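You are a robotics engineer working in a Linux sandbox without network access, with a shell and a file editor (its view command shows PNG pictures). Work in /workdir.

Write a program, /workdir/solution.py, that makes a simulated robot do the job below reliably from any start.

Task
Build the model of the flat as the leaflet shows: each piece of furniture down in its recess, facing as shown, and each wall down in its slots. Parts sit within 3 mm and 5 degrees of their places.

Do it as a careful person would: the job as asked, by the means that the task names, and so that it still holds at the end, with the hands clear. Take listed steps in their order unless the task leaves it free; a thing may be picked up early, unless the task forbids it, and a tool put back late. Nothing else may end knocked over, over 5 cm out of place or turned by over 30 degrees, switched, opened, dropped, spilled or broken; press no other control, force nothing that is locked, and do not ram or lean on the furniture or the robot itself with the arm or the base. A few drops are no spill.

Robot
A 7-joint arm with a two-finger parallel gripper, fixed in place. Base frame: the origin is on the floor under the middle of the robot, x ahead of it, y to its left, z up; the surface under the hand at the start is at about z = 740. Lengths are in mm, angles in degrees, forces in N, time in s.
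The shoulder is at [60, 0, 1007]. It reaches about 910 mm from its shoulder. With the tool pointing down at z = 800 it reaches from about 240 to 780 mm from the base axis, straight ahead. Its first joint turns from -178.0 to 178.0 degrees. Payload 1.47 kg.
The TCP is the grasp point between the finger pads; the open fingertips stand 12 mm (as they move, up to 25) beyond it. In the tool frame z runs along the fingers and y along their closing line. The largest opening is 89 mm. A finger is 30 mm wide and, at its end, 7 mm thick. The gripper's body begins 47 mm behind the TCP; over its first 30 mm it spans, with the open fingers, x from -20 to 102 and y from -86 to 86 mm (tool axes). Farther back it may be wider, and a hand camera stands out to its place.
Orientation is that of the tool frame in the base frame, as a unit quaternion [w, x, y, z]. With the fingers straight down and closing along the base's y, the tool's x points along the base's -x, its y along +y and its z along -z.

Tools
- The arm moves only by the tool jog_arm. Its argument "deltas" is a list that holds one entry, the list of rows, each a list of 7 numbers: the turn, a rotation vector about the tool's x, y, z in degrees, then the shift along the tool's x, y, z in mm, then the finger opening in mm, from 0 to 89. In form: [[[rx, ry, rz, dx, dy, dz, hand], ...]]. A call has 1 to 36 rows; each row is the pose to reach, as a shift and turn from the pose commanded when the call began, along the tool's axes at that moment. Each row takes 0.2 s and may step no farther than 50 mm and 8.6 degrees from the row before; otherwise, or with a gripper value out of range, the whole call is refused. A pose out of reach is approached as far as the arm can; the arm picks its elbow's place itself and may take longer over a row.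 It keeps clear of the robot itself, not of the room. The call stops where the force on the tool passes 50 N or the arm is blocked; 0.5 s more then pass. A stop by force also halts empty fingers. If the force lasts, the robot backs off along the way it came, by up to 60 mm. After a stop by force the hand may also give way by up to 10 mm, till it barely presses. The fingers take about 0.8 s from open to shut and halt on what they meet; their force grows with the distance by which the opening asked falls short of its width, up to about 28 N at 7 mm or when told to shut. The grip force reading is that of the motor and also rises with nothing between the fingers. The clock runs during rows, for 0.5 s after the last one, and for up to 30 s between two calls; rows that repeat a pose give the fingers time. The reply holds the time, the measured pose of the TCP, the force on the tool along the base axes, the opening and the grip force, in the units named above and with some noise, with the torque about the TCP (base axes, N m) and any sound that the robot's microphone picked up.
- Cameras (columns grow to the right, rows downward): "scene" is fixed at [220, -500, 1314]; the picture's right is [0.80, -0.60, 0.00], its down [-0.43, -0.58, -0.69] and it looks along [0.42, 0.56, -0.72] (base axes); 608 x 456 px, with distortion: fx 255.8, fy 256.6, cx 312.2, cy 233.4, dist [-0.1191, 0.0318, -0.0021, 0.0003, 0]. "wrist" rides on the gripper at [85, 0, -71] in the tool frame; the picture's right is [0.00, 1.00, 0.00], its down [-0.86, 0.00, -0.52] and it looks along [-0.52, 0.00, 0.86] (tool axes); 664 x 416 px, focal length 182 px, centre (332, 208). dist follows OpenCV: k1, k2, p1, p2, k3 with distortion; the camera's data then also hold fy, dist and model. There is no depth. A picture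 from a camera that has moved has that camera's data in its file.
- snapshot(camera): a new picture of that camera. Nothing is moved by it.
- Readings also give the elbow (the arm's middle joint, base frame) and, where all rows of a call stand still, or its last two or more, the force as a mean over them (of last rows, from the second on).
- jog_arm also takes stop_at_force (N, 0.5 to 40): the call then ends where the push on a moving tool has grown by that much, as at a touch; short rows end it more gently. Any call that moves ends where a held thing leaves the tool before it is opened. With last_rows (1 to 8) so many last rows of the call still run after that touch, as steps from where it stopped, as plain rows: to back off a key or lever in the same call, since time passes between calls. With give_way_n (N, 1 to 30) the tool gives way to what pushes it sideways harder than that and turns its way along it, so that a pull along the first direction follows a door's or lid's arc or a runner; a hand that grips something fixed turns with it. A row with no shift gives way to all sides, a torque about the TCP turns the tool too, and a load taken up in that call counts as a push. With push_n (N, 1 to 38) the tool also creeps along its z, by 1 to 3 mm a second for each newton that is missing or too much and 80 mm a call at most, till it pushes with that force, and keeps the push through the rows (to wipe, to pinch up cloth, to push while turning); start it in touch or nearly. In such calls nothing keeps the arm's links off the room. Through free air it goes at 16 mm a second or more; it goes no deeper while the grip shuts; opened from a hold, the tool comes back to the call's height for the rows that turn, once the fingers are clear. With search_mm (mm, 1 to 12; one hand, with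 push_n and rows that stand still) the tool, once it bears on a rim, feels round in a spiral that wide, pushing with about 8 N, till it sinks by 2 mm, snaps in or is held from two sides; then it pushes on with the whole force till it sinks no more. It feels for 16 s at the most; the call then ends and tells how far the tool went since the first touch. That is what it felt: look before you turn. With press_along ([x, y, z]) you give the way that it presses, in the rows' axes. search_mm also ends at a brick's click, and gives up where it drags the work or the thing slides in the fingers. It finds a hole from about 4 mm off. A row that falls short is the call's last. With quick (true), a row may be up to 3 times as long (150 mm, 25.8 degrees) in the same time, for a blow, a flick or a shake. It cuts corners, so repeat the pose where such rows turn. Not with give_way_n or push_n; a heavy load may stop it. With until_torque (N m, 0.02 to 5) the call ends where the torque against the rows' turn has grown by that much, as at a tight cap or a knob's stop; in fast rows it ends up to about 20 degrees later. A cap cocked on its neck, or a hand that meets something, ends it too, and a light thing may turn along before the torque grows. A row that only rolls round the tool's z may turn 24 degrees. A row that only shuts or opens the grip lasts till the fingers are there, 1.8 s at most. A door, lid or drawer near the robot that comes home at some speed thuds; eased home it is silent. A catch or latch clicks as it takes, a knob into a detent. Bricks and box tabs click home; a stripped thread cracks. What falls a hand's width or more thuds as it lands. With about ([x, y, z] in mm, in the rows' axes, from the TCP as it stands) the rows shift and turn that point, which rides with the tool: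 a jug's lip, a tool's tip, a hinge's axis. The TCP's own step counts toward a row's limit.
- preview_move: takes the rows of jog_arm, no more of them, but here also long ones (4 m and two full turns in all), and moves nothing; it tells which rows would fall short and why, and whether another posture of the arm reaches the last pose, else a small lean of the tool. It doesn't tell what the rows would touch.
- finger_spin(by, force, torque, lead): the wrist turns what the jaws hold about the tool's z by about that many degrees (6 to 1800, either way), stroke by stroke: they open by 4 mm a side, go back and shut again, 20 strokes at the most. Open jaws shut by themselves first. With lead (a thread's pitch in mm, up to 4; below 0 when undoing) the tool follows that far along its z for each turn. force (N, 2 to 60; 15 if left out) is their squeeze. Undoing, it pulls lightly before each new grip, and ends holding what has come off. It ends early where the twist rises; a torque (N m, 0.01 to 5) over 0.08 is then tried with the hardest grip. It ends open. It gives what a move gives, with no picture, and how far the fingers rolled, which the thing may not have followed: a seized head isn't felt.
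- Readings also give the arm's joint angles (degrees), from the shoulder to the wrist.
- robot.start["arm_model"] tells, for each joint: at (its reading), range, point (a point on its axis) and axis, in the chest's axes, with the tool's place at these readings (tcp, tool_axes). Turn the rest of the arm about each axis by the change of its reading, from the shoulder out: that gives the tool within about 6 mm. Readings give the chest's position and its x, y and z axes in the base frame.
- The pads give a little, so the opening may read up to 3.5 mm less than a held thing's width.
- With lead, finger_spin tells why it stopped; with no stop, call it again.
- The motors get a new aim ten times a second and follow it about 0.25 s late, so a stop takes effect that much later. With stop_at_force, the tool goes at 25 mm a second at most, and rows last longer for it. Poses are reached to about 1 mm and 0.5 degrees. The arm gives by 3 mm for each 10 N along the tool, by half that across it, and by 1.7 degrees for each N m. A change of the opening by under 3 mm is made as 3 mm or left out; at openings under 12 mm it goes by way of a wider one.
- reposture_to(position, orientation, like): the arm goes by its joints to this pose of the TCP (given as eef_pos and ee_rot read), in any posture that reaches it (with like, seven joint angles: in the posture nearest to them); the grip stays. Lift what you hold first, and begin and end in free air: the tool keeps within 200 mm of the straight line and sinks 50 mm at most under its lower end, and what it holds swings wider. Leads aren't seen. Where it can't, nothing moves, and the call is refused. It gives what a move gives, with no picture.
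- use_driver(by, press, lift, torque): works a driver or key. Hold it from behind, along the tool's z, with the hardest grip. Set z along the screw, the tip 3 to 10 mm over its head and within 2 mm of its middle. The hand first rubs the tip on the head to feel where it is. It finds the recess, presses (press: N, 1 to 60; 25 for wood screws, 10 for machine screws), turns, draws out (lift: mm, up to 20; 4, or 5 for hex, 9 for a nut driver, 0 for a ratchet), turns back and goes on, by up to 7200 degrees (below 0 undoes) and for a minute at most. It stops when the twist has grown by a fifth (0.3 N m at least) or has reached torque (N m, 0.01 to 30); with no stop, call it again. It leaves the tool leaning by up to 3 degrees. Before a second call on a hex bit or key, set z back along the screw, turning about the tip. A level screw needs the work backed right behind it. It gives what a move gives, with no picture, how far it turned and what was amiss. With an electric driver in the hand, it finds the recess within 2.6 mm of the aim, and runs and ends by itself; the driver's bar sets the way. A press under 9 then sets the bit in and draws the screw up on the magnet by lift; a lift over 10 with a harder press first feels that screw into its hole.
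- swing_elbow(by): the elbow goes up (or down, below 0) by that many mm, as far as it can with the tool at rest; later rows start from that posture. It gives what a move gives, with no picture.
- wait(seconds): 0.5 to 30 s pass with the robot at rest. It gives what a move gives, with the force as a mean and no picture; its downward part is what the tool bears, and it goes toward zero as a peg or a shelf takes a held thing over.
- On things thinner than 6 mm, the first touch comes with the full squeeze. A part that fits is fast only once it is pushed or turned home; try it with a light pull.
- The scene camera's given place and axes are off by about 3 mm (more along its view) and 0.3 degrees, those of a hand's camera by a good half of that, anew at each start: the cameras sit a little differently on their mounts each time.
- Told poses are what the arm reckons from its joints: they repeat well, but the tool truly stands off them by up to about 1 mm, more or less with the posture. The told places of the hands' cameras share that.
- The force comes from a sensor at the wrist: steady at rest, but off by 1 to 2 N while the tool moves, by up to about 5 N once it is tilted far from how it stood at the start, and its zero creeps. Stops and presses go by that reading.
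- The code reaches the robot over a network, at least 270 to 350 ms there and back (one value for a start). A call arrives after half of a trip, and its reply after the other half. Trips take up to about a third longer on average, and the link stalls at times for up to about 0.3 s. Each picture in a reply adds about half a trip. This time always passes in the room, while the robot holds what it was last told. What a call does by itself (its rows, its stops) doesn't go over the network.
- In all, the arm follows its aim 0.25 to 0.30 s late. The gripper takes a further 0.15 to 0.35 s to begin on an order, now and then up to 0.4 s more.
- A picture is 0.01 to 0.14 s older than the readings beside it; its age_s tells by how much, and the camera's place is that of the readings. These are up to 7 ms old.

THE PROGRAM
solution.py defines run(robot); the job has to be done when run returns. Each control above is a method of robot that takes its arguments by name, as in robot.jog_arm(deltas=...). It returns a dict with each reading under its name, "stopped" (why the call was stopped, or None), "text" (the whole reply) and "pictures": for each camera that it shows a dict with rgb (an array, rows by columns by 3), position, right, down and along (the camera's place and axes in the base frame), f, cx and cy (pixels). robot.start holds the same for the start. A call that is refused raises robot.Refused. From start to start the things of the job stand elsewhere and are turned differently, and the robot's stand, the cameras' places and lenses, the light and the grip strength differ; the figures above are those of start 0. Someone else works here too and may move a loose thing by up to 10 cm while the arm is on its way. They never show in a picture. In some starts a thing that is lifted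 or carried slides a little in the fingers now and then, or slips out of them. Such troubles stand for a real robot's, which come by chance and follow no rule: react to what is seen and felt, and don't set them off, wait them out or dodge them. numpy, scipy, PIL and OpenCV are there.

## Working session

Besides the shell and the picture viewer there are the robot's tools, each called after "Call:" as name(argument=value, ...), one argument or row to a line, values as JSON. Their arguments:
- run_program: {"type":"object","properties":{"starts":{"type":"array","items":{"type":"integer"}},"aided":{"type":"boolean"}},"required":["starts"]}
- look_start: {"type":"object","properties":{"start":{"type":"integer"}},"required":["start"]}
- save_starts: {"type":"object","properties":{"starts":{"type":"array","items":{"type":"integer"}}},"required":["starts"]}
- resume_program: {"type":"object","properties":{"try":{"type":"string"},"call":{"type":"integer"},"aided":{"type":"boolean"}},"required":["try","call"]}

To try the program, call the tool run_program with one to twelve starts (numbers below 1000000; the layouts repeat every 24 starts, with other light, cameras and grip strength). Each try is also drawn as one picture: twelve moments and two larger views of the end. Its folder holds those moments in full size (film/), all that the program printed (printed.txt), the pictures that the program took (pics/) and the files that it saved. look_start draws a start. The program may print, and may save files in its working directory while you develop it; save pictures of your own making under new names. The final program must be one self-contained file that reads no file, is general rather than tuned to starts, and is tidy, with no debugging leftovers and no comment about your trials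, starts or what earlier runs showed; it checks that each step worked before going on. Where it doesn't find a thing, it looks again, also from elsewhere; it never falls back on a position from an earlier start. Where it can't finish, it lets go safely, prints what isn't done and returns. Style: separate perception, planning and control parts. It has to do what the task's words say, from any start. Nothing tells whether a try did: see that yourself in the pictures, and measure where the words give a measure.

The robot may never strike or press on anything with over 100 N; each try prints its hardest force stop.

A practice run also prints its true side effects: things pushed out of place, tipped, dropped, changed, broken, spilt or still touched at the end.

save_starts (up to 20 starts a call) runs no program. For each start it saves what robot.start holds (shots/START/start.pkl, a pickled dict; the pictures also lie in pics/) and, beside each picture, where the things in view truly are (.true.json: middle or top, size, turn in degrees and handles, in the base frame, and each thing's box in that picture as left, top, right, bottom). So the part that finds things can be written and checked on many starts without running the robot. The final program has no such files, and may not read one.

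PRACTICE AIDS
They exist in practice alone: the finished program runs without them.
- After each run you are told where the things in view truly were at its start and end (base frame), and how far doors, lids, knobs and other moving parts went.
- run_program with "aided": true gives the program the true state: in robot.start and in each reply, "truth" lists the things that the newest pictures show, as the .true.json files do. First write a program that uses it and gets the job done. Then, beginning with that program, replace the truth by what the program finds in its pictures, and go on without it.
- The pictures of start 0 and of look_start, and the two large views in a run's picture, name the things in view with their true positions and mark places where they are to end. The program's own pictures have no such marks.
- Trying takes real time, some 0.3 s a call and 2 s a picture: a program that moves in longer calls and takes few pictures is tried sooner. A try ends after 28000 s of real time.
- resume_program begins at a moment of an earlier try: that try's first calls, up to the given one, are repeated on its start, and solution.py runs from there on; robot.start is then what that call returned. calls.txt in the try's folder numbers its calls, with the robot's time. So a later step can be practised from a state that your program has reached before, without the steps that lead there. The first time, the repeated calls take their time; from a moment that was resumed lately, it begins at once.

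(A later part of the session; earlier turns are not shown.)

View /workdir/runs/070_start81/film.png

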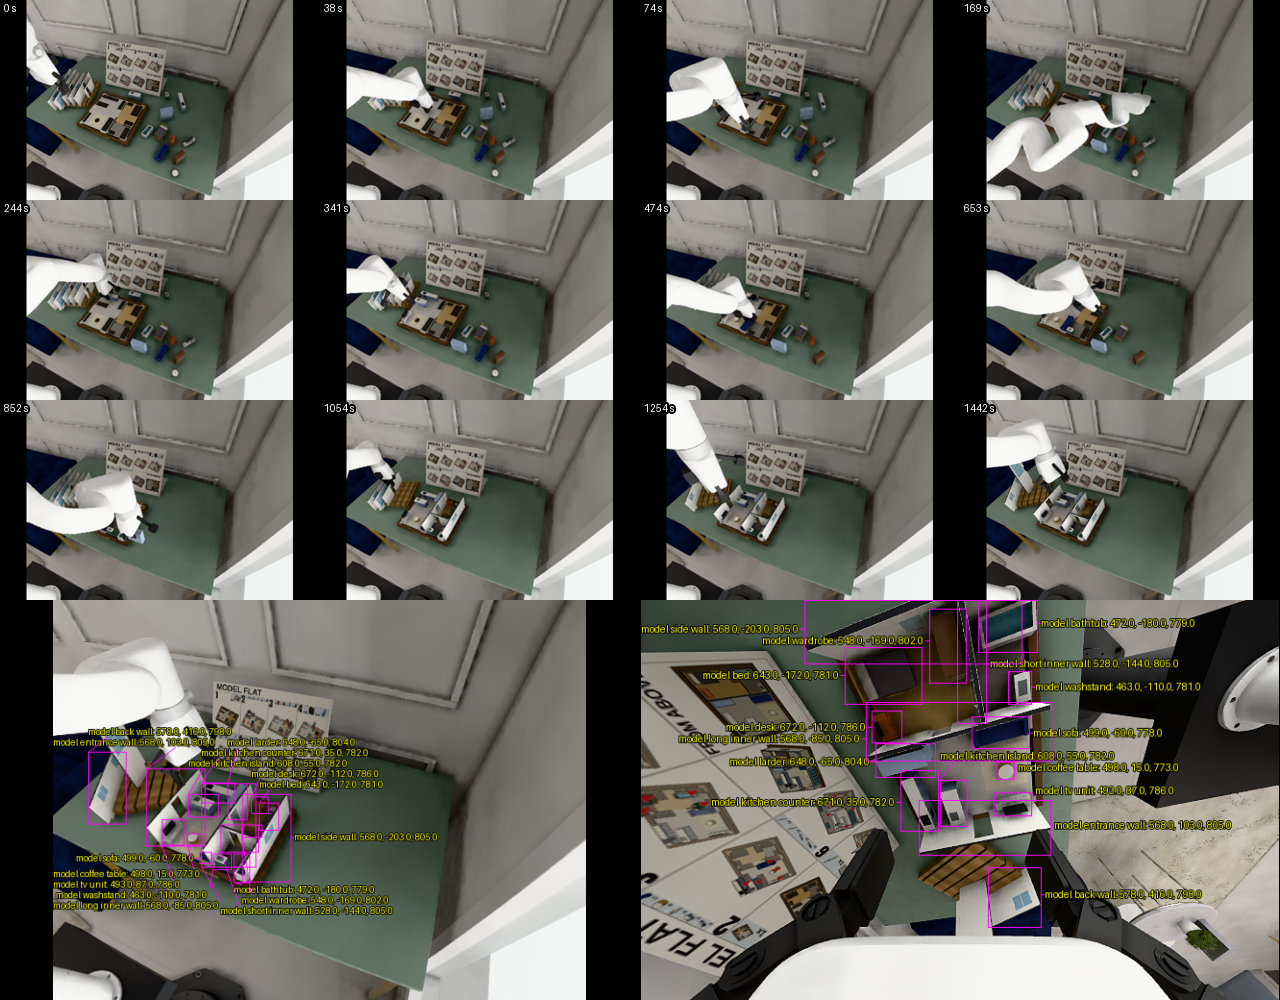

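View /tmp/m.png

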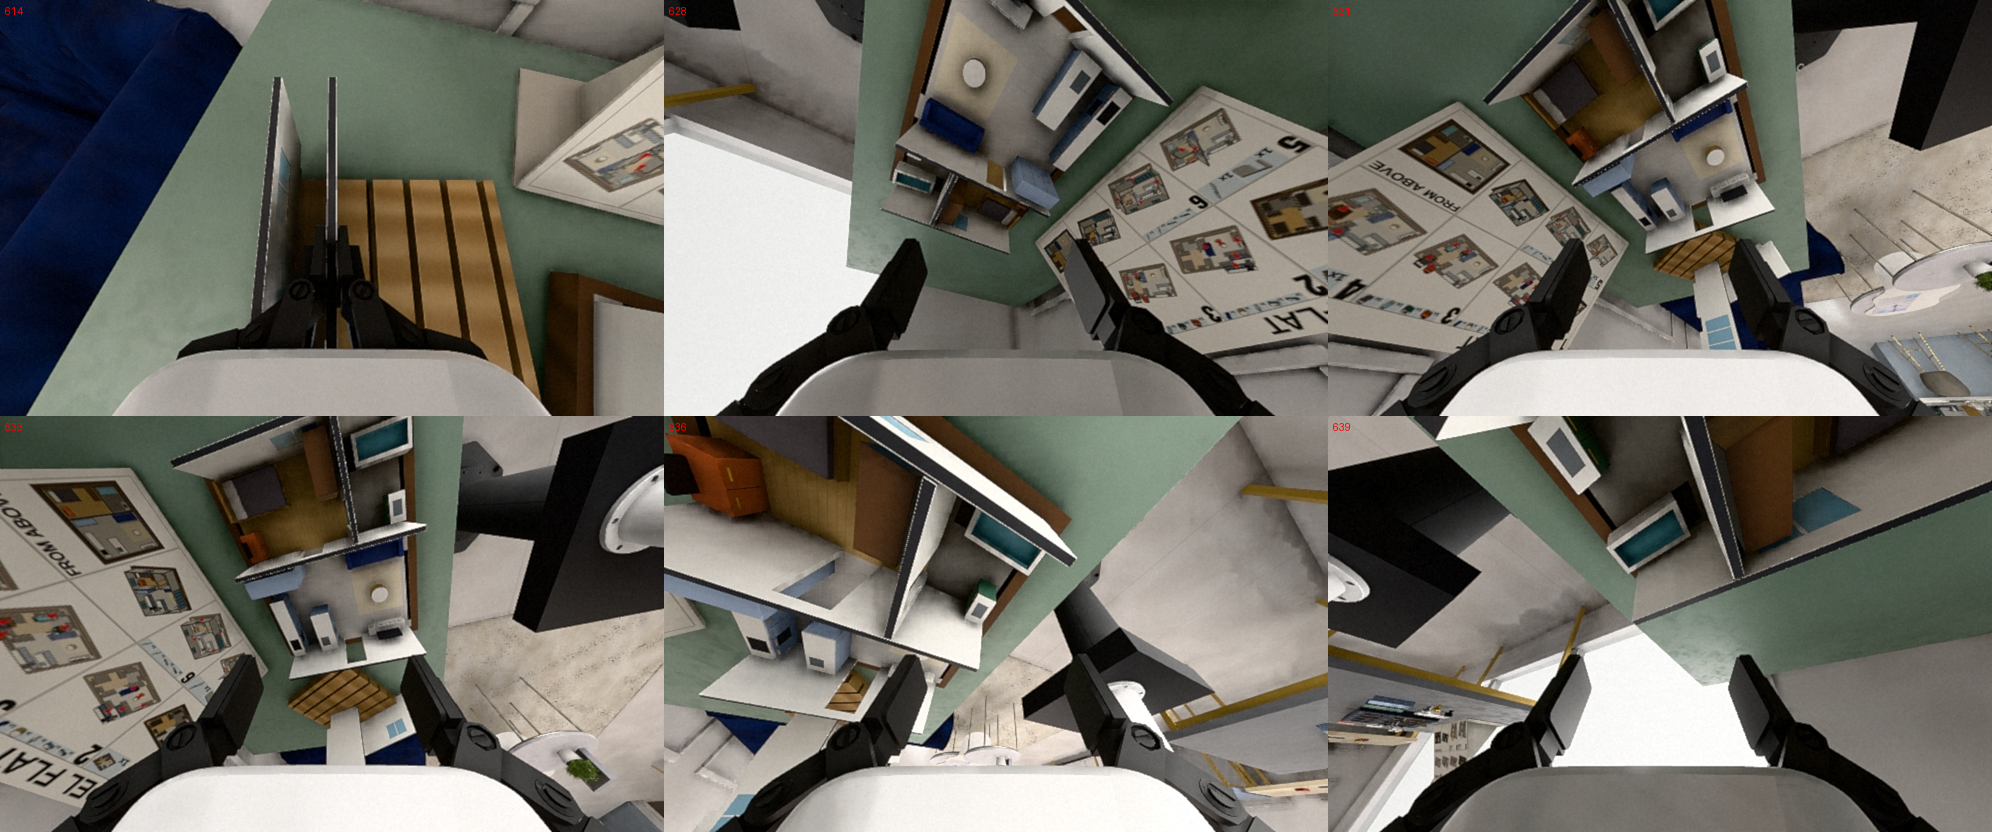

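```bash
cd /workdir; sed -n 550,640p runs/070_start81/calls.txt | cut -c1-120 | paste - - - ; echo; sed -n 550,560p runs/049_start81/calls.txt; sed -n 60,140p runs/070_start81/log.txt
```

```text
550 1081.4 s jog_arm	551 1084.1 s reposture_to	552 1085.3 s jog_arm
553 1085.7 s snapshot	554 1089.1 s reposture_to	555 1090.2 s jog_arm
556 1100.0 s jog_arm	557 1102.2 s reposture_to	558 1105.2 s jog_arm
559 1107.2 s jog_arm	560 1107.6 s snapshot	561 1109.7 s jog_arm
562 1111.3 s jog_arm	563 1116.8 s reposture_to	564 1118.2 s jog_arm
565 1122.7 s jog_arm	566 1124.2 s jog_arm	567 1126.2 s jog_arm
568 1128.5 s jog_arm	569 1131.0 s jog_arm	570 1133.5 s jog_arm
571 1136.0 s reposture_to	572 1137.8 s jog_arm	573 1138.2 s snapshot
574 1143.9 s reposture_to	575 1145.1 s jog_arm	576 1145.6 s snapshot
577 1147.8 s jog_arm	578 1148.1 s snapshot	579 1153.9 s reposture_to
580 1155.0 s jog_arm	581 1155.4 s snapshot	582 1158.8 s reposture_to
583 1159.9 s jog_arm	584 1160.3 s snapshot	585 1163.6 s reposture_to
586 1165.2 s jog_arm	587 1165.7 s snapshot	588 1189.3 s jog_arm
589 1193.0 s reposture_to	590 1194.2 s jog_arm	591 1194.6 s snapshot
592 1198.2 s reposture_to	593 1199.3 s jog_arm	594 1199.6 s snapshot
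595 1205.4 s reposture_to	596 1206.5 s jog_arm	597 1206.9 s snapshot
598 1212.9 s reposture_to	599 1214.1 s jog_arm	600 1214.4 s snapshot
601 1218.3 s reposture_to	602 1219.5 s jog_arm	603 1219.9 s snapshot
604 1221.7 s reposture_to	605 1222.8 s jog_arm	606 1223.2 s snapshot
607 1226.5 s reposture_to	608 1227.7 s jog_arm	609 1228.0 s snapshot
610 1230.2 s reposture_to	611 1232.1 s jog_arm	612 1232.5 s snapshot
613 1235.1 s reposture_to	614 1236.3 s jog_arm	615 1236.6 s snapshot
616 1238.6 s reposture_to	617 1239.7 s jog_arm	618 1240.1 s snapshot
619 1251.0 s jog_arm	620 1253.7 s jog_arm	621 1257.9 s reposture_to
622 1259.5 s jog_arm	623 1262.4 s jog_arm	624 1264.3 s jog_arm
625 1264.7 s snapshot	626 1266.8 s jog_arm	627 1268.6 s jog_arm
628 1270.0 s jog_arm	629 1271.9 s jog_arm	630 1273.2 s jog_arm
631 1275.0 s jog_arm	632 1276.3 s jog_arm	633 1278.2 s jog_arm
634 1279.5 s jog_arm	635 1281.3 s jog_arm	636 1282.6 s jog_arm
637 1284.5 s jog_arm	638 1285.8 s jog_arm	639 1287.6 s jog_arm
640 1288.9 s jog_arm		

550 1087.3 s jog_arm
551 1090.1 s reposture_to
552 1091.3 s jog_arm
553 1091.7 s snapshot
554 1095.0 s reposture_to
555 1096.2 s jog_arm
556 1096.5 s snapshot
557 1099.0 s reposture_to
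558 1101.3 s jog_arm
559 1101.8 s snapshot
560 1104.6 s jog_arm
  view 15
  view 16
  in rack [-0.41  0.01  0.   -0.01 -0.76  0.73] 0.87 0.88
  found again balcony wall [ 117.14   19.34 -117.11  691.24  367.84  904.41]
  move balcony wall aside 9.5
  grip 6.0 of 6.0 [ 0.66 -0.65  1.29] tilt 44.94 [-153.39    0.    111.14]
  view 17
  hold ref 102
TROUBLE there is no way to the rack
bathtub
TROUBLE there is no way to the rack
bathtub
TROUBLE there is no way to the rack
bathtub
TROUBLE there is no way to the rack
bathtub
TROUBLE there is no way to the rack
bathtub
TROUBLE there is no way to the rack
bathtub
TROUBLE there is no way to the rack
bathtub
TROUBLE there is no way to the rack
bathtub
TROUBLE there is no way to the rack
bathtub
TROUBLE there is no way to the rack
bathtub
TROUBLE there is no way to the rack
bathtub
TROUBLE there is no way to the rack
bathtub
TROUBLE there is no way to the rack
bathtub
TROUBLE there is no way to the rack
bathtub
TROUBLE there is no way to the rack
bathtub
TROUBLE there is no way to the rack
balcony wall
TROUBLE there is no way to the rack
balcony wall
TROUBLE there is no way to the rack
balcony wall
TROUBLE there is no way to the rack
balcony wall
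TROUBLE there is no way to the rack
balcony wall
TROUBLE there is no way to the rack
balcony wall
TROUBLE there is no way to the rack
balcony wall
TROUBLE there is no way to the rack
balcony wall
TROUBLE there is no way to the rack
balcony wall
TROUBLE there is no way to the rack
balcony wall
TROUBLE there is no way to the rack
balcony wall
TROUBLE there is no way to the rack
balcony wall
TROUBLE there is no way to the rack
balcony wall
TROUBLE there is no way to the rack
balcony wall
TROUBLE there is no way to the rack
balcony wall
TROUBLE there is no way to the rack
back wall
TROUBLE there is no way to the rack
back wall
TROUBLE there is no way to the rack
back wall
TROUBLE there is no way to the rack
back wall
TROUBLE there is no way to the rack
back wall
TROUBLE there is no way to the rack
back wall
TROUBLE there is no way to the rack
```

```bash
cd /workdir; for d in runs/04[5-9]_* runs/05* runs/06*; do [ -f $d/printed.txt ] || continue; last=$(tail -1 $d/printed.txt | cut -c1-90); n=$(grep -c Setback $d/printed.txt); w=$(grep Setback $d/printed.txt | grep -c "wall"); echo "$(basename $d) sb=$n wall=$w calls=$(wc -l < $d/calls.txt) :: $last"; done
```

```text
045_start53 sb=0 wall=0 calls=601 :: Not in place: balcony wall, back wall
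046_start53 sb=0 wall=0 calls=900 :: 
047_start55 sb=0 wall=0 calls=504 :: Not in place: entrance wall, balcony wall, back wall
048_start55 sb=0 wall=0 calls=976 :: 
049_start80 sb=0 wall=0 calls=565 :: The flat is built.
049_start81 sb=0 wall=0 calls=616 :: The flat is built.
049_start82 sb=0 wall=0 calls=582 :: The flat is built.
049_start83 sb=0 wall=0 calls=546 :: The flat is built.
049_start84 sb=0 wall=0 calls=552 :: The flat is built.
049_start85 sb=0 wall=0 calls=646 :: Not in place: back wall
049_start86 sb=0 wall=0 calls=541 :: The flat is built.
049_start87 sb=0 wall=0 calls=637 :: The flat is built.
049_start88 sb=0 wall=0 calls=779 :: The flat is built.
049_start89 sb=0 wall=0 calls=16 :: Not in place: kitchen counter, kitchen island, tv unit, coffee table, sofa, desk, washstan
049_start90 sb=0 wall=0 calls=846 :: The flat is built.
049_start91 sb=0 wall=0 calls=524 :: The flat is built.
050_start85 sb=0 wall=0 calls=707 :: The flat is built.
051_start85 sb=0 wall=0 calls=670 :: 
052_start49 sb=0 wall=0 calls=628 :: Not in place: back wall
053_start55 sb=0 wall=0 calls=559 :: Not in place: balcony wall, back wall
054_start55 sb=0 wall=0 calls=560 :: Not in place: back wall
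055_start55 sb=0 wall=0 calls=769 :: The flat is built.
056_start53 sb=0 wall=0 calls=586 :: Not in place: side wall, entrance wall, balcony wall, back wall
057_start55 sb=0 wall=0 calls=564 :: 
058_start53 sb=0 wall=0 calls=605 :: Not in place: entrance wall, balcony wall, back wall
059_start55 sb=0 wall=0 calls=825 :: 
060_start55 sb=0 wall=0 calls=750 :: Not in place: back wall
061_start55 sb=0 wall=0 calls=539 :: Not in place: back wall
062_start55 sb=0 wall=0 calls=622 :: The flat is built.
063_start100 sb=0 wall=0 calls=523 :: The flat is built.
063_start101 sb=0 wall=0 calls=609 :: The flat is built.
063_start102 sb=0 wall=0 calls=544 :: The flat is built.
063_start103 sb=0 wall=0 calls=578 :: The flat is built.
063_start92 sb=0 wall=0 calls=583 :: The flat is built.
063_start93 sb=0 wall=0 calls=506 :: The flat is built.
063_start94 sb=0 wall=0 calls=582 :: The flat is built.
063_start95 sb=0 wall=0 calls=513 :: The flat is built.
063_start96 sb=0 wall=0 calls=509 :: The flat is built.
063_start97 sb=0 wall=0 calls=538 :: The flat is built.
063_start98 sb=0 wall=0 calls=508 :: The flat is built.
063_start99 sb=0 wall=0 calls=580 :: The flat is built.
064_start99 sb=0 wall=0 calls=429 :: Not in place: entrance wall, balcony wall, back wall
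065_start104 sb=0 wall=0 calls=511 :: The flat is built.
065_start105 sb=0 wall=0 calls=579 :: The flat is built.
065_start106 sb=4 wall=1 calls=661 :: The flat is built.
065_start107 sb=0 wall=0 calls=497 :: The flat is built.
065_start108 sb=1 wall=0 calls=503 :: The flat is built.
065_start109 sb=1 wall=0 calls=558 :: The flat is built.
065_start110 sb=1 wall=1 calls=545 :: The flat is built.
065_start111 sb=0 wall=0 calls=541 :: The flat is built.
065_start112 sb=6 wall=0 calls=867 :: Not in place: kitchen counter, kitchen island
065_start113 sb=1 wall=0 calls=521 :: The flat is built.
065_start114 sb=0 wall=0 calls=504 :: The flat is built.
065_start115 sb=0 wall=0 calls=530 :: The flat is built.
066_start112 sb=3 wall=0 calls=124 :: Setback: the kitchen counter can't be reached
067_start116 sb=0 wall=0 calls=513 :: The flat is built.
067_start117 sb=5 wall=5 calls=657 :: The flat is built.
067_start118 sb=16 wall=0 calls=653 :: The flat is built.
067_start119 sb=0 wall=0 calls=535 :: The flat is built.
067_start120 sb=0 wall=0 calls=515 :: The flat is built.
067_start121 sb=10 wall=3 calls=768 :: The flat is built.
067_start122 sb=0 wall=0 calls=522 :: The flat is built.
067_start123 sb=0 wall=0 calls=504 :: The flat is built.
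067_start124 sb=1 wall=0 calls=558 :: The flat is built.
067_start125 sb=0 wall=0 calls=524 :: The flat is built.
067_start126 sb=1 wall=0 calls=507 :: The flat is built.
067_start136 sb=3 wall=1 calls=699 :: The flat is built.
068_start118 sb=1 wall=0 calls=521 :: The flat is built.
069_start127 sb=1 wall=0 calls=514 :: The flat is built.
069_start128 sb=3 wall=1 calls=598 :: The flat is built.
069_start129 sb=8 wall=4 calls=4264 :: Not in place: balcony wall, back wall
069_start130 sb=2 wall=0 calls=612 :: The flat is built.
069_start131 sb=0 wall=0 calls=507 :: The flat is built.
069_start132 sb=2 wall=0 calls=556 :: The flat is built.
069_start133 sb=1 wall=0 calls=561 :: The flat is built.
069_start134 sb=0 wall=0 calls=512 :: The flat is built.
069_start135 sb=0 wall=0 calls=532 :: The flat is built.
069_start137 sb=2 wall=0 calls=576 :: The flat is built.
069_start138 sb=7 wall=2 calls=936 :: The flat is built.
069_start139 sb=1 wall=0 calls=550 :: The flat is built.
```

```bash
cd /workdir; sed -n 1,148p src/e_planning.py; sed -n 470,600p src/e_planning.py
```

```text
# ======================================================================================
# Planning: reach and routes
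# ======================================================================================

SHOULDER = np.array([60.0, 0.0, 1007.0])
UPPER_ARM, FOREARM, HAND = np.array([52.5, 0, 293]), np.array([-77.5, 0, 342.5]), np.array([-76, 0, 247])
POLE_AZIMUTH = 108.0


def tool_pose(position, bearing, tilt=0.0):
    """The hand pointing down with its camera toward `bearing`, then tilted so that the
    fingers point that way too."""
    return shift(*position) @ turn(z=bearing) @ turn(x=180) @ turn(y=tilt)


def tool_at(joints):
    a, b, c, d, e, f, g = joints
    return (shift(*SHOULDER) @ turn(z=a) @ turn(y=b) @ turn(z=c) @ shift(*UPPER_ARM) @ turn(y=d)
            @ shift(*FOREARM) @ turn(z=e) @ turn(y=f) @ shift(*HAND) @ turn(z=g + 180))


def posture(tool, spare=6.0):
    """The joint angles for this pose with the elbow up, or None where it is out of reach."""
    upper, fore = np.linalg.norm(UPPER_ARM), np.linalg.norm(FOREARM)
    along = tool[:3, 2]
    flange = tool[:3, 3] - HAND[2] * along - SHOULDER
    forward = flange
    for _ in range(4):
        wrist = flange + HAND[0] * unit(forward - (forward @ along) * along)
        span, azimuth = np.linalg.norm(wrist), np.arctan2(wrist[1], wrist[0])
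        at_shoulder, at_elbow = np.arccos(np.clip(
            [(upper ** 2 + span ** 2 - fore ** 2) / (2 * upper * span),
             (upper ** 2 + fore ** 2 - span ** 2) / (2 * upper * fore)], -1, 1))
        shoulder = np.arccos(wrist[2] / span) - at_shoulder - np.arcsin(UPPER_ARM[0] / upper)
        elbow = np.pi - at_elbow + np.arcsin(UPPER_ARM[0] / upper) - np.arcsin(FOREARM[0] / fore)
        forward = np.r_[np.sin(shoulder + elbow) * np.array([np.cos(azimuth), np.sin(azimuth)]),
                        np.cos(shoulder + elbow)]
    azimuth, shoulder, elbow = np.degrees([azimuth, shoulder, elbow])
    hand = (turn(y=-shoulder - elbow) @ turn(z=-azimuth) @ tool)[:3, :3]
    swivel, bend, roll = np.degrees([np.arctan2(hand[1, 2], hand[0, 2]), np.arccos(np.clip(hand[2, 2], -1, 1)),
                                     np.arctan2(hand[2, 1], -hand[2, 0])])
    if (span > upper + fore - spare or np.hypot(*wrist[:2]) < 90 or azimuth > POLE_AZIMUTH
            or elbow > 172 or bend < 12 or abs(swivel) > 110):
        return None
    return np.array([azimuth, shoulder, 0.0, elbow, swivel, bend, wrap(roll + 180)])


def strain(joints):
    """A cost for postures near the arm's limits."""
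    return max(0, abs(joints[6]) - 155) / 8 + max(0, 50 - joints[3]) / 15 + max(0, 25 - joints[5]) / 10


def line(start, goal, step=45.0, swing=8.0):
    """Poses from start to goal, straight and evenly spaced."""
    distance, angle = apart(start, goal)
    count = max(1, int(np.ceil(max(distance / step, angle / swing))))
    return [between(start, goal, (k + 1) / count) for k in range(count)]


def keeps_clear(poses, body, obstacles, margin):
    """Whether the body keeps the margin all the way, or near the ends what those allow."""
    first, last = (body.at(pose).gap(obstacles, margin) - 0.5 for pose in (poses[0], poses[-1]))
    for pose in poses[1:-1]:
        need = min(margin, *(gap + 0.2 * sum(apart(pose, end)) * (margin > 10)
                             for gap, end in [(first, poses[0]), (last, poses[-1])]))
        if body.at(pose).gap(obstacles, margin + 1) < need:
            return False
    return True


def slide_is_clear(start, goal, body, obstacles):
    poses = [start] + line(start, goal, 12, 4)
    return (keeps_clear(poses, body, obstacles, 6)
            and all(posture(pose, 2) is not None for pose in poses[3::3]))


def swing_is_clear(first, last, body, obstacles):
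    """The same for a move by the joints, from one posture to another."""
    count = int(np.abs(last - first) @ [3, 3, 2, 3, 2, 2, 1] / 10) + 3
    return keeps_clear([tool_at(joints) for joints in np.linspace(first, last, count)], body, obstacles, 22)


def perch(pose, height):
    """The pose lifted to a height, and drawn toward the arm as far as reach asks."""
    pose = raised(pose, max(0, height - pose[2, 3]))
    inward = unit((SHOULDER - pose[:3, 3]) * [1, 1, 0])
    for distance in range(0, 200, 20):
        drawn = shift(*(distance * inward)) @ pose
        if posture(drawn) is not None:
            return drawn
    return None


def hub(first, last, arm, turned, rolled):
    """A posture with the hand high up and pointing down, part of the way from one to another."""
    azimuth, roll = first[[0, 6]] + (last - first)[[0, 6]] * [turned, rolled]
    return np.array([min(azimuth, POLE_AZIMUTH - 1), arm[0], 0, arm[1], 0, 180 - sum(arm), roll])


def route(start, joints, goal, body, known, unsure):
    """Legs from start to goal, each (straight, pose); the others go by the joints. Where it is
    unsure what stands in a place, the hand keeps out of it or rises from it."""
    obstacles, (distance, angle) = known + unsure, apart(start, goal)
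    if distance < 130 and angle < 25 and slide_is_clear(start, goal, body, obstacles):
        return [(True, goal)]

    @functools.cache
    def perches(rise):
        first, last = (perch(pose, min(start[2, 3], goal[2, 3]) + rise) for pose in (start, goal))
        first = start if first is None else first
        clear = (last is not None and slide_is_clear(start, first, body, known)
                 and slide_is_clear(last, goal, body, obstacles))
        return (first, last) if clear else None

    detours = itertools.product([(-22, 125), (5, 95)], (0.5, 0, 1), (0.5, 0, 1))
    for detour, rise in itertools.product([None, *detours], (0, 40, 80, 120, 160, 210, 270)):
        if perches(rise) is None:
            continue
        first, last = perches(rise)
        rises, sinks = apart(start, first)[0] > 1, apart(last, goal)[0] > 1
        ends = [posture(first) if rises else joints, posture(last)]
        via = [hub(*ends, *detour)] if detour else []
        stops = [ends[0], *via, ends[1]]
        if all(swing_is_clear(a, b, body, obstacles) for a, b in zip(stops, stops[1:])):
            return ([(True, first)] * rises + [(False, tool_at(stop)) for stop in via] + [(False, last)]
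                    + [(True, goal)] * sinks)
    return None


# ======================================================================================
# Planning: places to look from
# ======================================================================================

def lookouts(points, distance, scene, wish, joints, *without):
    """Hand poses from which the points are seen, the best first.

    `wish` gives a cost for the direction from their middle to the camera.
    """
    point, options = points.mean(0), []
    for bearing, tilt, off, farther in itertools.product(
            range(0, 360, 15), range(-20, 51, 10), (19, 5), (1, 1.25, 1.6)):
        ahead = CAMERA[:3, 3] + distance * farther * turn(y=-off)[:3, 2]
        tool = tool_pose(point, bearing, tilt) @ shift(*-ahead)
        toward = unit(carry(tool, CAMERA[:3, 3]) - point)
        options.append((wish(toward) + 3 * (farther - 1) + abs(tilt) / 60 + (off < 19) / 4, tool))
    ranked = []
    which it touches, and the wall's pose at the end."""
    part: Part
    opening: float
    stops: list
    goal: np.ndarray = None

    def fingertips(self, stop):
        reach = self.opening / 2 + 3
        return carry(self.stops[stop], [(x, y, tip_reach(self.opening)) for x in (-10, 10) for y in (-reach, reach)])


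def presses(part, pose, obstacles, lever):
    """The ways to set both fingertips on a lying wall about this far from its middle, the best first."""
    found = []
    for opening, offset, yaw, tilt in itertools.product(
            (60, 24), range(-100, 101, 25), range(0, 360, 90), (0, 15, 30)):
        spot = carry(pose, [offset, part.shape.high[1] * np.sign(pose[2, 1]), 56])
        tool = tool_pose(spot, heading(pose) + yaw, tilt) @ shift(z=-tip_reach(opening))
        press = Drag(part, opening, [tool])
        tips = carry(inverse(pose), press.fingertips(0))
        if (part.shape.colour_at(tips * [1, 0, 1]) != "").all():
            cost, _ = approach_cost(raised(tool, 40), tool, [opening], obstacles, 3)
            cost += 100 / opening + abs(abs(offset) - lever) / 25 + tilt / 10 + abs(tips[0, 1] - tips[1, 1]) / 3
            found.append((cost, press))
    return [press for cost, press in sorted(found, key=lambda option: option[0]) if cost < np.inf]


def overhangs(shape, flat, scene):
    """Poses in which a flat wall stands out over the table's near edge without tipping, the nearest first."""
    start, goals = inverse(scene.table) @ flat, []
    for x, yaw in itertools.product(spread(TABLE_AREA[0] + 60, TABLE_AREA[1] - 60, 35), range(0, 360, 90)):
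        pose = spun(shape, start, yaw - heading(start))
        middle, front = carry(pose, shape.weight_point), carry(pose, shape.hull.corners())[:, 1].min()
        goals.append(scene.table @ shift(x - middle[0], TABLE_AREA[2] - min(middle[1] - 24, front + 75)) @ pose)
    return sorted(goals, key=lambda goal: displacement(shape, flat, goal))


def drag_ways(part, flat, scene):
    """Ways for a lying wall from its flat pose to the table's edge, each a list of poses. The
    wall may slide off the rack or the plate, but can't climb them."""
    shape, things = part.shape, scene.parts(part) + LEAFLET_BULK.at(scene.leaflet)
    slabs = [RACK.blocks.at(scene.rack), PLATE.hull.at(scene.plate)]
    propped = displacement(shape, flat, scene.loose[part]) > 12
    body = Boxes.spanning((shape.low[0], shape.high[0], -40, 40, shape.low[2], shape.high[2]))

    def in_the_way(pose):
        return sum((slab for slab in slabs if not propped or body.at(pose).gap(slab, 1) > 0), things)

    def is_clear(start, goal):
        obstacles = in_the_way(start)
        return (body.at(goal).gap(obstacles, 6) > 5
                and keeps_clear([start] + line(start, goal, 12, 4), body, obstacles, 5))

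    def stays_on_table(pose):
        middle = carry(inverse(scene.table) @ pose, shape.weight_point)
        return middle[0] > TABLE_AREA[0] + 50 and middle[1] > TABLE_AREA[2] + 50

    if body.at(flat).gap(scene.parts(part), 1) < -5:
        return
    steps = sorted(itertools.product(range(-200, 201, 40), repeat=2), key=lambda step: np.hypot(*step))[1:]
    stops = [shift(*step) @ flat for step in np.array(steps) @ (turn(z=heading(flat)))[:2, :2].T]
    stops = [flat] + [stop for stop in stops if stays_on_table(stop) and is_clear(flat, stop)]
    for goal in overhangs(shape, flat, scene):
        stop = next((stop for stop in stops if is_clear(stop, goal)), None)
        if stop is not None:
            yield [flat, stop, goal]


def can_drag(drag, sinking, things, scene):
    """Whether the hand can follow, also where the wall sinks under it, and stays over the table."""
    path = drag.stops[:1] + line(*drag.stops[:2], 15, 5) + line(*drag.stops[1:], 15, 5)
    if carry(inverse(scene.table), drag.fingertips(-1))[:, 1].min() < TABLE_AREA[2] + 8:
        return False
    postures, hand = [posture(tool) for tool in path], hand_boxes(drag.opening)
    return (all(angles is not None for angles in postures) and np.abs(np.diff(postures, axis=0)).max() < 30
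            and all(hand.at(raised(tool, -sinking * min(1, k / 6))).gap(things, 3) > 2 for k, tool in enumerate(path)))


def plan_drag(part, scene):
    """A drag that brings a lying wall to where it can be taken by its faces. It is drawn along
    by its middle, but turned on the spot by an end."""
    pose, things = scene.loose[part], scene.parts(part) + LEAFLET_BULK.at(scene.leaflet) + ROBOT_BODY
    if abs(pose[2, 1]) < 0.8:
        return None
    flat, middle = laid_flat(part.shape, pose, scene), part.shape.weight_point
    drawing, turning = (presses(part, pose, things, lever) for lever in (0, 100))
    sinking = carry(pose - flat, middle)[2]

    def drag_along(way):
        on_the_spot = np.linalg.norm(carry(way[-1] - flat, middle)) < 2 * apart(flat, way[-1])[1]
        drags = (replace(press, stops=[stop @ inverse(flat) @ press.stops[0] for stop in way], goal=way[-1])
                 for press in (turning if on_the_spot else drawing))
        return next((drag for drag in drags if can_drag(drag, sinking, things, scene)), None)

    best, least = None, np.inf
    for drag in itertools.islice(filter(None, map(drag_along, drag_ways(part, flat, scene))), 24):
        move = plan_rack(part, replace(scene, loose={**scene.loose, part: drag.goal}))
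        if move and move.cost < least:
            best, least = drag, move.cost
        if least < 18:
            break
    return best


def plan_tidying(strays, scene):
    """A move that clears away the first of these parts that can be reached."""
    moves = (plan_rack(part, scene) or plan_drag(part, scene) if part.is_wall else plan_set_aside(part, scene)
             for part in strays)
    return next(filter(None, moves), None)


def plan_next(part, scene, ready):
    """The next move toward seating a part: to its seat if it is `ready`, else to a better place,
    else a move that takes a neighbour out of the way."""
    def own_move(without=()):
        move = plan_install(part, scene, without) if ready else None
        return move or (None if part.is_wall else plan_set_aside(part, scene, without))

    move = own_move()
    neighbours = sorted((other for other in scene.loose if other is not part and not other.is_wall),
                        key=lambda other: apart(scene.loose[other], scene.loose[part])[0])
    for count in range(1, min(4, len(neighbours)) + 1):
        if move is None and own_move(neighbours[:count]):
            move = plan_tidying(neighbours[count - 1::-1], scene)
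    return move
```

```bash
cd /workdir; cat dev/util.py; echo ------; cat dev/t70.py; echo ------; cat dev/s129.py; echo -----; cat dev/t68.py; nproc; cat src/d_scene.py src/b_zhand.py
```

```text
import sys; sys.path.insert(0,'/workdir/dev')
from lib import *
import cam, json, glob, pickle, time
from mont import mont
np.set_printoptions(precision=2,suppress=True,linewidth=220)
def wview(p,opening=89,off=0,mount=np.eye(4)):
    v=View(dict(p,position=p['position']-off)); v.put_on_hand(opening,mount); return v
def draw(view,items,screens=Boxes(),scale=2):
    im=cv2.resize(view.rgb[:,:,::-1].copy(),None,fx=scale,fy=scale,interpolation=cv2.INTER_CUBIC)
    for sh,po in items:
        P=carry(po,sh.edge_points); P=P[view.sees(P,screens+sh.blocks.grown(-.05).at(po))]
        for u in (view.project(P)+.5)*scale-.5: cv2.circle(im,(int(round(u[0]*16)),int(round(u[1]*16))),12,(0,0,255),-1,cv2.LINE_AA,4)
    return im
def face(view,pose,o,ex,ey,xr,yr,res,grid=True):
    xs=np.arange(xr[0],xr[1],res); ys=np.arange(yr[1],yr[0],-res)
    X=carry(pose,np.array(o)+xs[None,:,None]*np.array(ex)+ys[:,None,None]*np.array(ey))
    uv=view.project(X).astype('f4'); im=cv2.remap(view.rgb[:,:,::-1].copy(),uv[...,0],uv[...,1],cv2.INTER_CUBIC)
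    if grid:
        for x in range(int(np.ceil(xr[0]/10))*10,int(xr[1])+1,10):
            for y in range(int(np.ceil(yr[0]/10))*10,int(yr[1])+1,10):
                cv2.drawMarker(im,(int(round((x-xr[0])/res)),int(round((yr[1]-y)/res))),(0,0,255) if x or y else (255,0,255),0,5)
    return im
def truth0(s):
    T={}
    for c in ['scene','wrist']:
        for t in json.load(open(f'/workdir/shots/{s%24}/pics/000_{c}.true.json'))['things']: T[t['name'][6:]]=shift(*t['centre'][:2],t['foot_top_z'][0])@turn(z=t['yaw'])
    return T
import re,os
def load_survey(run):
    f=f'/workdir/runs/{run}/survey.pkl'
    if os.path.exists(f): return pickle.load(open(f,'rb'))
    txt=open(f'/workdir/runs/{run}/printed.txt').read().strip().split('\n')
    off=np.array(json.loads(txt[-1]))
    V=[wview(p,89,off) for p in cam.wrists(run)]
    sc=View(cam.load(f'/workdir/runs/{run}/pics/000_scene.png'))
    _,P0=find_plate(sc,766)
    P0=fit_pose(PLATE,P0,V[3:6],[.01,.01,3,8,8,.01],windows=(8,6,4,2)).pose
    vs=[];ss=[]
    for v in V:
        ft=fit_pose(PLATE,P0,[v],[1,1,1,5,5,5],windows=(5,3,2,1.5))
        if ft.count>300 and ft.share>.8: vs.append(v);ss.append(inverse(v.pose)@ft.pose)
    M,P=calibrate_mount(vs,ss,766)
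    res=np.array([untwist(inverse(P)@v.told@M@s) for v,s in zip(vs,ss)])
    M2,P2=calibrate_mount(vs,ss,None)
    print(run,len(vs),untwist(M),untwist(P)[2:5],'rms',res.std(0),'free z',round(P2[2,3],2))
    for v in V: v.pose=v.told@M
    pickle.dump((V,sc,P),open(f,'wb')); return V,sc,P
RUNS=sorted(os.path.basename(d) for d in glob.glob('/workdir/runs/013_*'))
def layout(run): return int(run.split('start')[1])%24
class Rec:
    def __init__(self,run):
        self.run=run; d=pickle.load(open(f'/workdir/runs/{run}/rec.pkl','rb')); self.v=d['views']; self.fits=d['fits']; self.d=d
        self.files=sorted(glob.glob(f'/workdir/runs/{run}/pics/*wrist.png'),key=lambda f:int(os.path.basename(f).split('_')[0]))
        self.map={}
        pos=np.array([json.load(open(f[:-4]+'.json'))['position'] for f in self.files])
        j=0
        for i,v in enumerate(self.v):
            dist=np.linalg.norm(pos[j:]-v['told'][:3,3],axis=1); ok=np.nonzero(dist<1.6)[0]
            k=j+ok[0]
            while k+1<len(pos) and np.linalg.norm(pos[k+1]-pos[k])<0.3 and False: k+=1
            self.map[i]=k; j=k+1
    def view(self,i):
        r=self.v[i]; p=cam.load(self.files[self.map[i]]); p['position']=r['told'][:3,3]
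        v=View(p); v.told=r['told']; v.put_on_hand(r['opening'],r['mount'])
        if not hasattr(self,'tone'): self.tone=state(self.run,self.d['states'][0][0])[1]['tone']
        balance(v,self.tone); return v
BY={p.name:p for p in PARTS}
def crop(view,items,centre,half=60,scale=4,screens=Boxes(),dots=True):
    u=view.project(np.array([centre]))[0]; x0,y0=(u-half).astype(int)
    M=np.float32([[scale,0,(-x0+.5)*scale-.5],[0,scale,(-y0+.5)*scale-.5]])
    im=cv2.warpAffine(view.rgb[:,:,::-1].copy(),M,(2*half*scale,)*2,flags=cv2.INTER_CUBIC)
    for (sh,po),col in zip(items,[(0,0,255),(0,255,0),(255,0,255)]):
        P=carry(po,sh.edge_points); P=P[view.sees(P,screens+sum((s.blocks.grown(-.05).at(p) for s,p in items),Boxes()))]
        for q in (view.project(P)-[x0,y0]+.5)*scale-.5: cv2.circle(im,(int(round(q[0]*16)),int(round(q[1]*16))),16,col,-1,cv2.LINE_AA,4)
    return im
def events(R):
    """per part: list of fits in order"""
    E=[];cur=None
    for f in R.fits:
        by=f['by']
        if f['name'] in BY and ('pick' in by or 'seat' in by):
            if cur is None or cur['name']!=f['name'] or ('sight' in by and cur['grip'] is not None): cur=dict(name=f['name'],sight=[],grip=None,hold=[],plate=[],seated=None); E.append(cur)
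            if 'sight' in by: cur['sight'].append(f)
            elif by[-1]=='pick': cur['grip']=f
            elif by[-1]=='check_hold': cur['hold'].append(f)
            elif by[-1]=='seat': cur['seated']=f
        elif f['name']=='Assembly': cur['plate'].append(f)
    return [e for e in E if e['grip'] is not None]
def state(run,call):
    import io
    class U(pickle.Unpickler):
        def persistent_load(s,n): return BY[n]
    d=pickle.load(open(f'/workdir/runs/{run}/rec.pkl','rb'))
    s=[s for s in d['states'] if s[0]==call][0]; d=U(io.BytesIO(s[2])).load()
    sc=Scene(d['scene']['table'],d['scene']['plate']); sc.__dict__.update(d['scene']); return sc,d
------
from util import *
scene,d=state('070_start81',597); part=BY['balcony wall']
pose=scene.lost[part]; scene.note(part,pose)
m=plan_rack(part,scene); print(m.cost,m.skew,untwist(inverse(scene.rack)@m.goal),m.grip[:3,3])
pickle.dump((m.grip,m.approach,m.goal,m.width),open('/tmp/mv.pkl','wb'))
scene.forget(part)
start=raised(pose@m.approach,45); goal=raised(m.goal@m.grip,70)
body=hand_boxes(6)+part.shape.blocks.at(inverse(m.grip)); obs=scene.obstacles()
print(untwist(start),posture(start)); print(untwist(goal),posture(goal))
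for rise in (0,40,80,120,160,210,270,330,400):
    f,l=(perch(p,min(start[2,3],goal[2,3])+rise) for p in (start,goal))
    print(rise,None if f is None else (f[:3,3],slide_is_clear(start,f,body,obs),round(body.at(f).gap(obs,99))),None if l is None else (l[:3,3],slide_is_clear(l,goal,body,obs),round(body.at(l).gap(obs,99))))
------
from util import *
import lib
run='069_start129'
class U(pickle.Unpickler):
    def persistent_load(s,n): return BY[n]
def load():
    d,M,tone=U(open('/tmp/s129.pkl','rb')).load()
    scene=Scene(d['table'],d['plate']); scene.__dict__.update(d)
    def view(k,opening=89):
        v=wview(cam.load(f'/workdir/runs/{run}/pics/{k:03d}_wrist.png'),opening,0,M); balance(v,tone); return v
    return scene,view
lib._LOG[0]=sys.stdout
-----
from s129 import *
scene,view=load(); part=BY['balcony wall']; back=BY['back wall']
for yaw in (0,180):
  for way in (90,-90):
    p=scene.rack@shift(0,100)@turn(z=yaw)@resting(part.shape,turn(y=way))
    if p[:3,2]@unit((SHOULDER-p[:3,3])*[1,1,0])<0 and p[2,0]<0: last=p
place=inverse(scene.rack)@last
for ks in [(736,)]:
    s=examine_row(part.shape,scene.rack,place,[view(k) for k in ks],scene.screens(part))
    print(ks,untwist(inverse(last)@s.pose),round(s.edges,2),round(s.colours,2),round(s.pixels))
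scene.racked[part]=place; scene.lose(part,last)
x,y,_=carry(inverse(scene.table),last[:3,3]); J=posture(tool_pose((450,0,1050),0))
for sp in [(x-50,y+30),(x+50,y-50)]:
    for pt,d in ((0,250),(95,180)):
        T=next(lookouts(carry(scene.table,[[*sp,pt]]),d,scene,from_above,J),None); print('look',pt,T is not None and carry(T,CAMERA[:3,3]))
for yaw in (30,150,270):
    T=next(lookouts(last[None,:3,3]-60*UP,260,scene,from_side((scene.table@turn(z=yaw))[:3,0],35),J,part),None); print('round',T is not None and carry(T,CAMERA[:3,3]))
scene.note(part,last)
for i in range(3):
    t=time.time(); m=plan_rack(part,scene); print(round(m.cost,1),'skew',m.skew,'lean',lean(m.goal),'toward',m.goal[:3,2]@unit(SHOULDER-m.goal[:3,3]),untwist(inverse(scene.rack)@m.goal)[3:],m.grip[:3,3],round(time.time()-t))
    scene.note(part,m.goal)
    if lean(m.goal)<1: break
2


# ======================================================================================
# Perception: what is known of the table
# ======================================================================================

TABLE_AREA = (-630, 630, -215, 485)
WHOLE_TABLE = (-660, 660, -260, 480)
TABLE_TOP = -PLATE_SIZE[2]
ROOM = Boxes.spanning((*TABLE_AREA, TABLE_TOP - 40, TABLE_TOP), (-900, 900, 490, 600, -100, 900),
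                      (690, 800, -900, 600, -100, 900))
# The robot's column, its stand and the pole on the stand, in the base frame.
ROBOT_BODY = Boxes.spanning((-10, 130, -70, 70, 0, 1070), (-140, 175, -140, 220, 0, 740),
                            (-135, -75, 135, 195, 0, 1500))


@dataclass
class Scene:
    """Where things are. The table's frame is where the plate stood at first, and `flooring` is
    how its top looked then.

    A part is loose (with its pose), seated (with its pose on the plate), lost (with the pose
    in which it was last seen), in the hand, or not seen yet. Each wall has its place in the rack.
    `mishaps` are the poses of the hand in which it couldn't take hold.
    """
    table: np.ndarray
    plate: np.ndarray
    leaflet: np.ndarray = None
    flooring: np.ndarray = None
    rack: np.ndarray = None
    loose: dict = field(default_factory=dict)
    seated: dict = field(default_factory=dict)
    lost: dict = field(default_factory=dict)
    racked: dict = field(default_factory=dict)
    mishaps: list = field(default_factory=list)
    surveyed: bool = False

    def poses(self):
        return {**self.loose, **{part: self.plate @ seat for part, seat in self.seated.items()}}

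    def note(self, part, pose):
        """The part lies loose in this pose."""
        self.forget(part)
        self.loose[part] = pose

    def lose(self, part, pose):
        self.forget(part)
        self.lost[part] = pose

    def forget(self, part):
        for known in (self.loose, self.seated, self.lost):
            known.pop(part, None)

    def on_table(self, part, pose):
        """Whether the part rests squarely on the table in this pose."""
        underside = carry(inverse(self.table) @ pose, part.shape.hull.corners())[:, 2].min()
        return abs(underside - TABLE_TOP) < 3 and np.abs(pose[2, :3]).max() > 0.999

    def in_rack(self):
        """The walls that stand upright in their rows, or did when they were last seen."""
        known = {**self.loose, **self.lost}
        return [part for part, place in self.racked.items() if part in known and lean(place) < 1
                and abs((inverse(self.rack @ place) @ known[part])[1:3, 3]).max() < 4]

    def stands_at_rack(self, part, pose):
        """Whether the part is a wall, and stands upright in the rack or on it in this pose."""
        return (part.is_wall and self.rack is not None and lean(pose) < 2
                and part.shape.hull.at(pose).gap(RACK.blocks.at(self.rack), 3) < 2)

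    def astray(self):
        """The loose parts that aren't where they could stay, the walls first."""
        return [part for part in WALLS + FURNITURE if part in self.loose and part not in self.in_rack()
                and (part.is_wall or not self.on_table(part, self.loose[part]))]

    def seated_near(self, part, reach):
        """The seated parts within this distance of a loose one, the nearest first."""
        hulls = {other: other.shape.hull.at(pose) for other, pose in self.poses().items()}
        gaps = {other: hulls[other].gap(hulls[part], reach + 1) for other in self.seated}
        return sorted((other for other in gaps if gaps[other] < reach), key=gaps.get)

    def parts(self, *without):
        return sum((part.shape.blocks.at(pose) for part, pose in self.poses().items()
                    if part not in without), Boxes())

    def stands(self):
        return sum((boxes.at(pose) for boxes, pose in [(LEAFLET_BULK, self.leaflet), (RACK.blocks, self.rack)]
                    if pose is not None), Boxes())

    def floors(self):
        return ROOM.at(self.table) + PLATE.hull.at(self.plate)

    def screens(self, *without):
        """What may hide a thing from a camera."""
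        return self.parts(*without) + self.stands() + PLATE.hull.grown(-0.05).at(self.plate)

    def obstacles(self):
        lost = [part.shape.blocks.at(pose) for part, pose in self.lost.items()]
        return sum(lost, self.parts() + self.stands() + self.floors() + ROBOT_BODY)

    def unsure(self):
        """Where things may stand that haven't been seen yet, or have been moved since."""
        if not self.surveyed:
            return (Boxes.spanning((*TABLE_AREA, TABLE_TOP, TABLE_TOP + 110)).at(self.table)
                    + LEAFLET_BULK.grown(15).at(self.leaflet))
        floor = self.table[2, 3] + TABLE_TOP
        places = [(pose, 110, part.shape.size[2] - 12) for part, pose in {**self.loose, **self.lost}.items()
                  if not part.is_wall]
        for part, pose in self.lost.items():
            if part.is_wall and part not in self.in_rack():
                places += [(pose, 170, 190), (pose, 90, 20 + np.ptp(carry(pose, part.shape.hull.corners())[:, 2]))]
        return Boxes.spanning(*[[*np.c_[pose[:2, 3] - reach, pose[:2, 3] + reach].ravel(), floor, floor + height]
                                for pose, reach, height in places])


# ======================================================================================
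# The hand's shape
# ======================================================================================

WIDEST = 89.0
CAMERA = shift(85, 0, -70) @ turn(y=-31.13) @ turn(z=90)


def tip_reach(opening):
    """How far the fingertips stand beyond the TCP."""
    return float(np.interp(opening, [0, 6, 16, 24, 34, 46, 55, 70, 89],
                           [24.1, 24.6, 25.1, 25.1, 24.5, 23.2, 21.8, 18.5, 12.2]))


def finger_boxes(opening):
    tip, inner = tip_reach(opening), opening / 2
    spans = []
    for side in (-1, 1):
        for half, near, far, low, high in [(15.5, 0, 7, 0, 40), (8.5, 7, 11.5, 9, 40),
                                           (13, 1, 19, 38, 66), (9, 17, 34, 43, 72),
                                           (9, 32, 50, 52, 92)]:
            spans.append((-half, half, side * (inner + near), side * (inner + far),
                          tip - high, tip - low))
    return Boxes.spanning(*spans)


PALM = Boxes.spanning((-26, 35, -52, 52, -100, -46.5))
HAND_BODY = PALM + Boxes.spanning((-40, 40, -52, 52, -190, -85), (-62, -30, -22, 22, -128, -83),
                                  (35, 80, -10, 10, -128, -78), (76, 112, -18, 18, -102, -58),
                                  (-55, 55, -55, 55, -300, -190))


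def hand_boxes(opening):
    return finger_boxes(opening) + HAND_BODY


def hand_outline(opening):
    """What of the hand stands in the wrist camera's way, with room for the mount's play."""
    return (finger_boxes(opening) + PALM).grown(np.array([2.5, 2.0, 2.5]))
```

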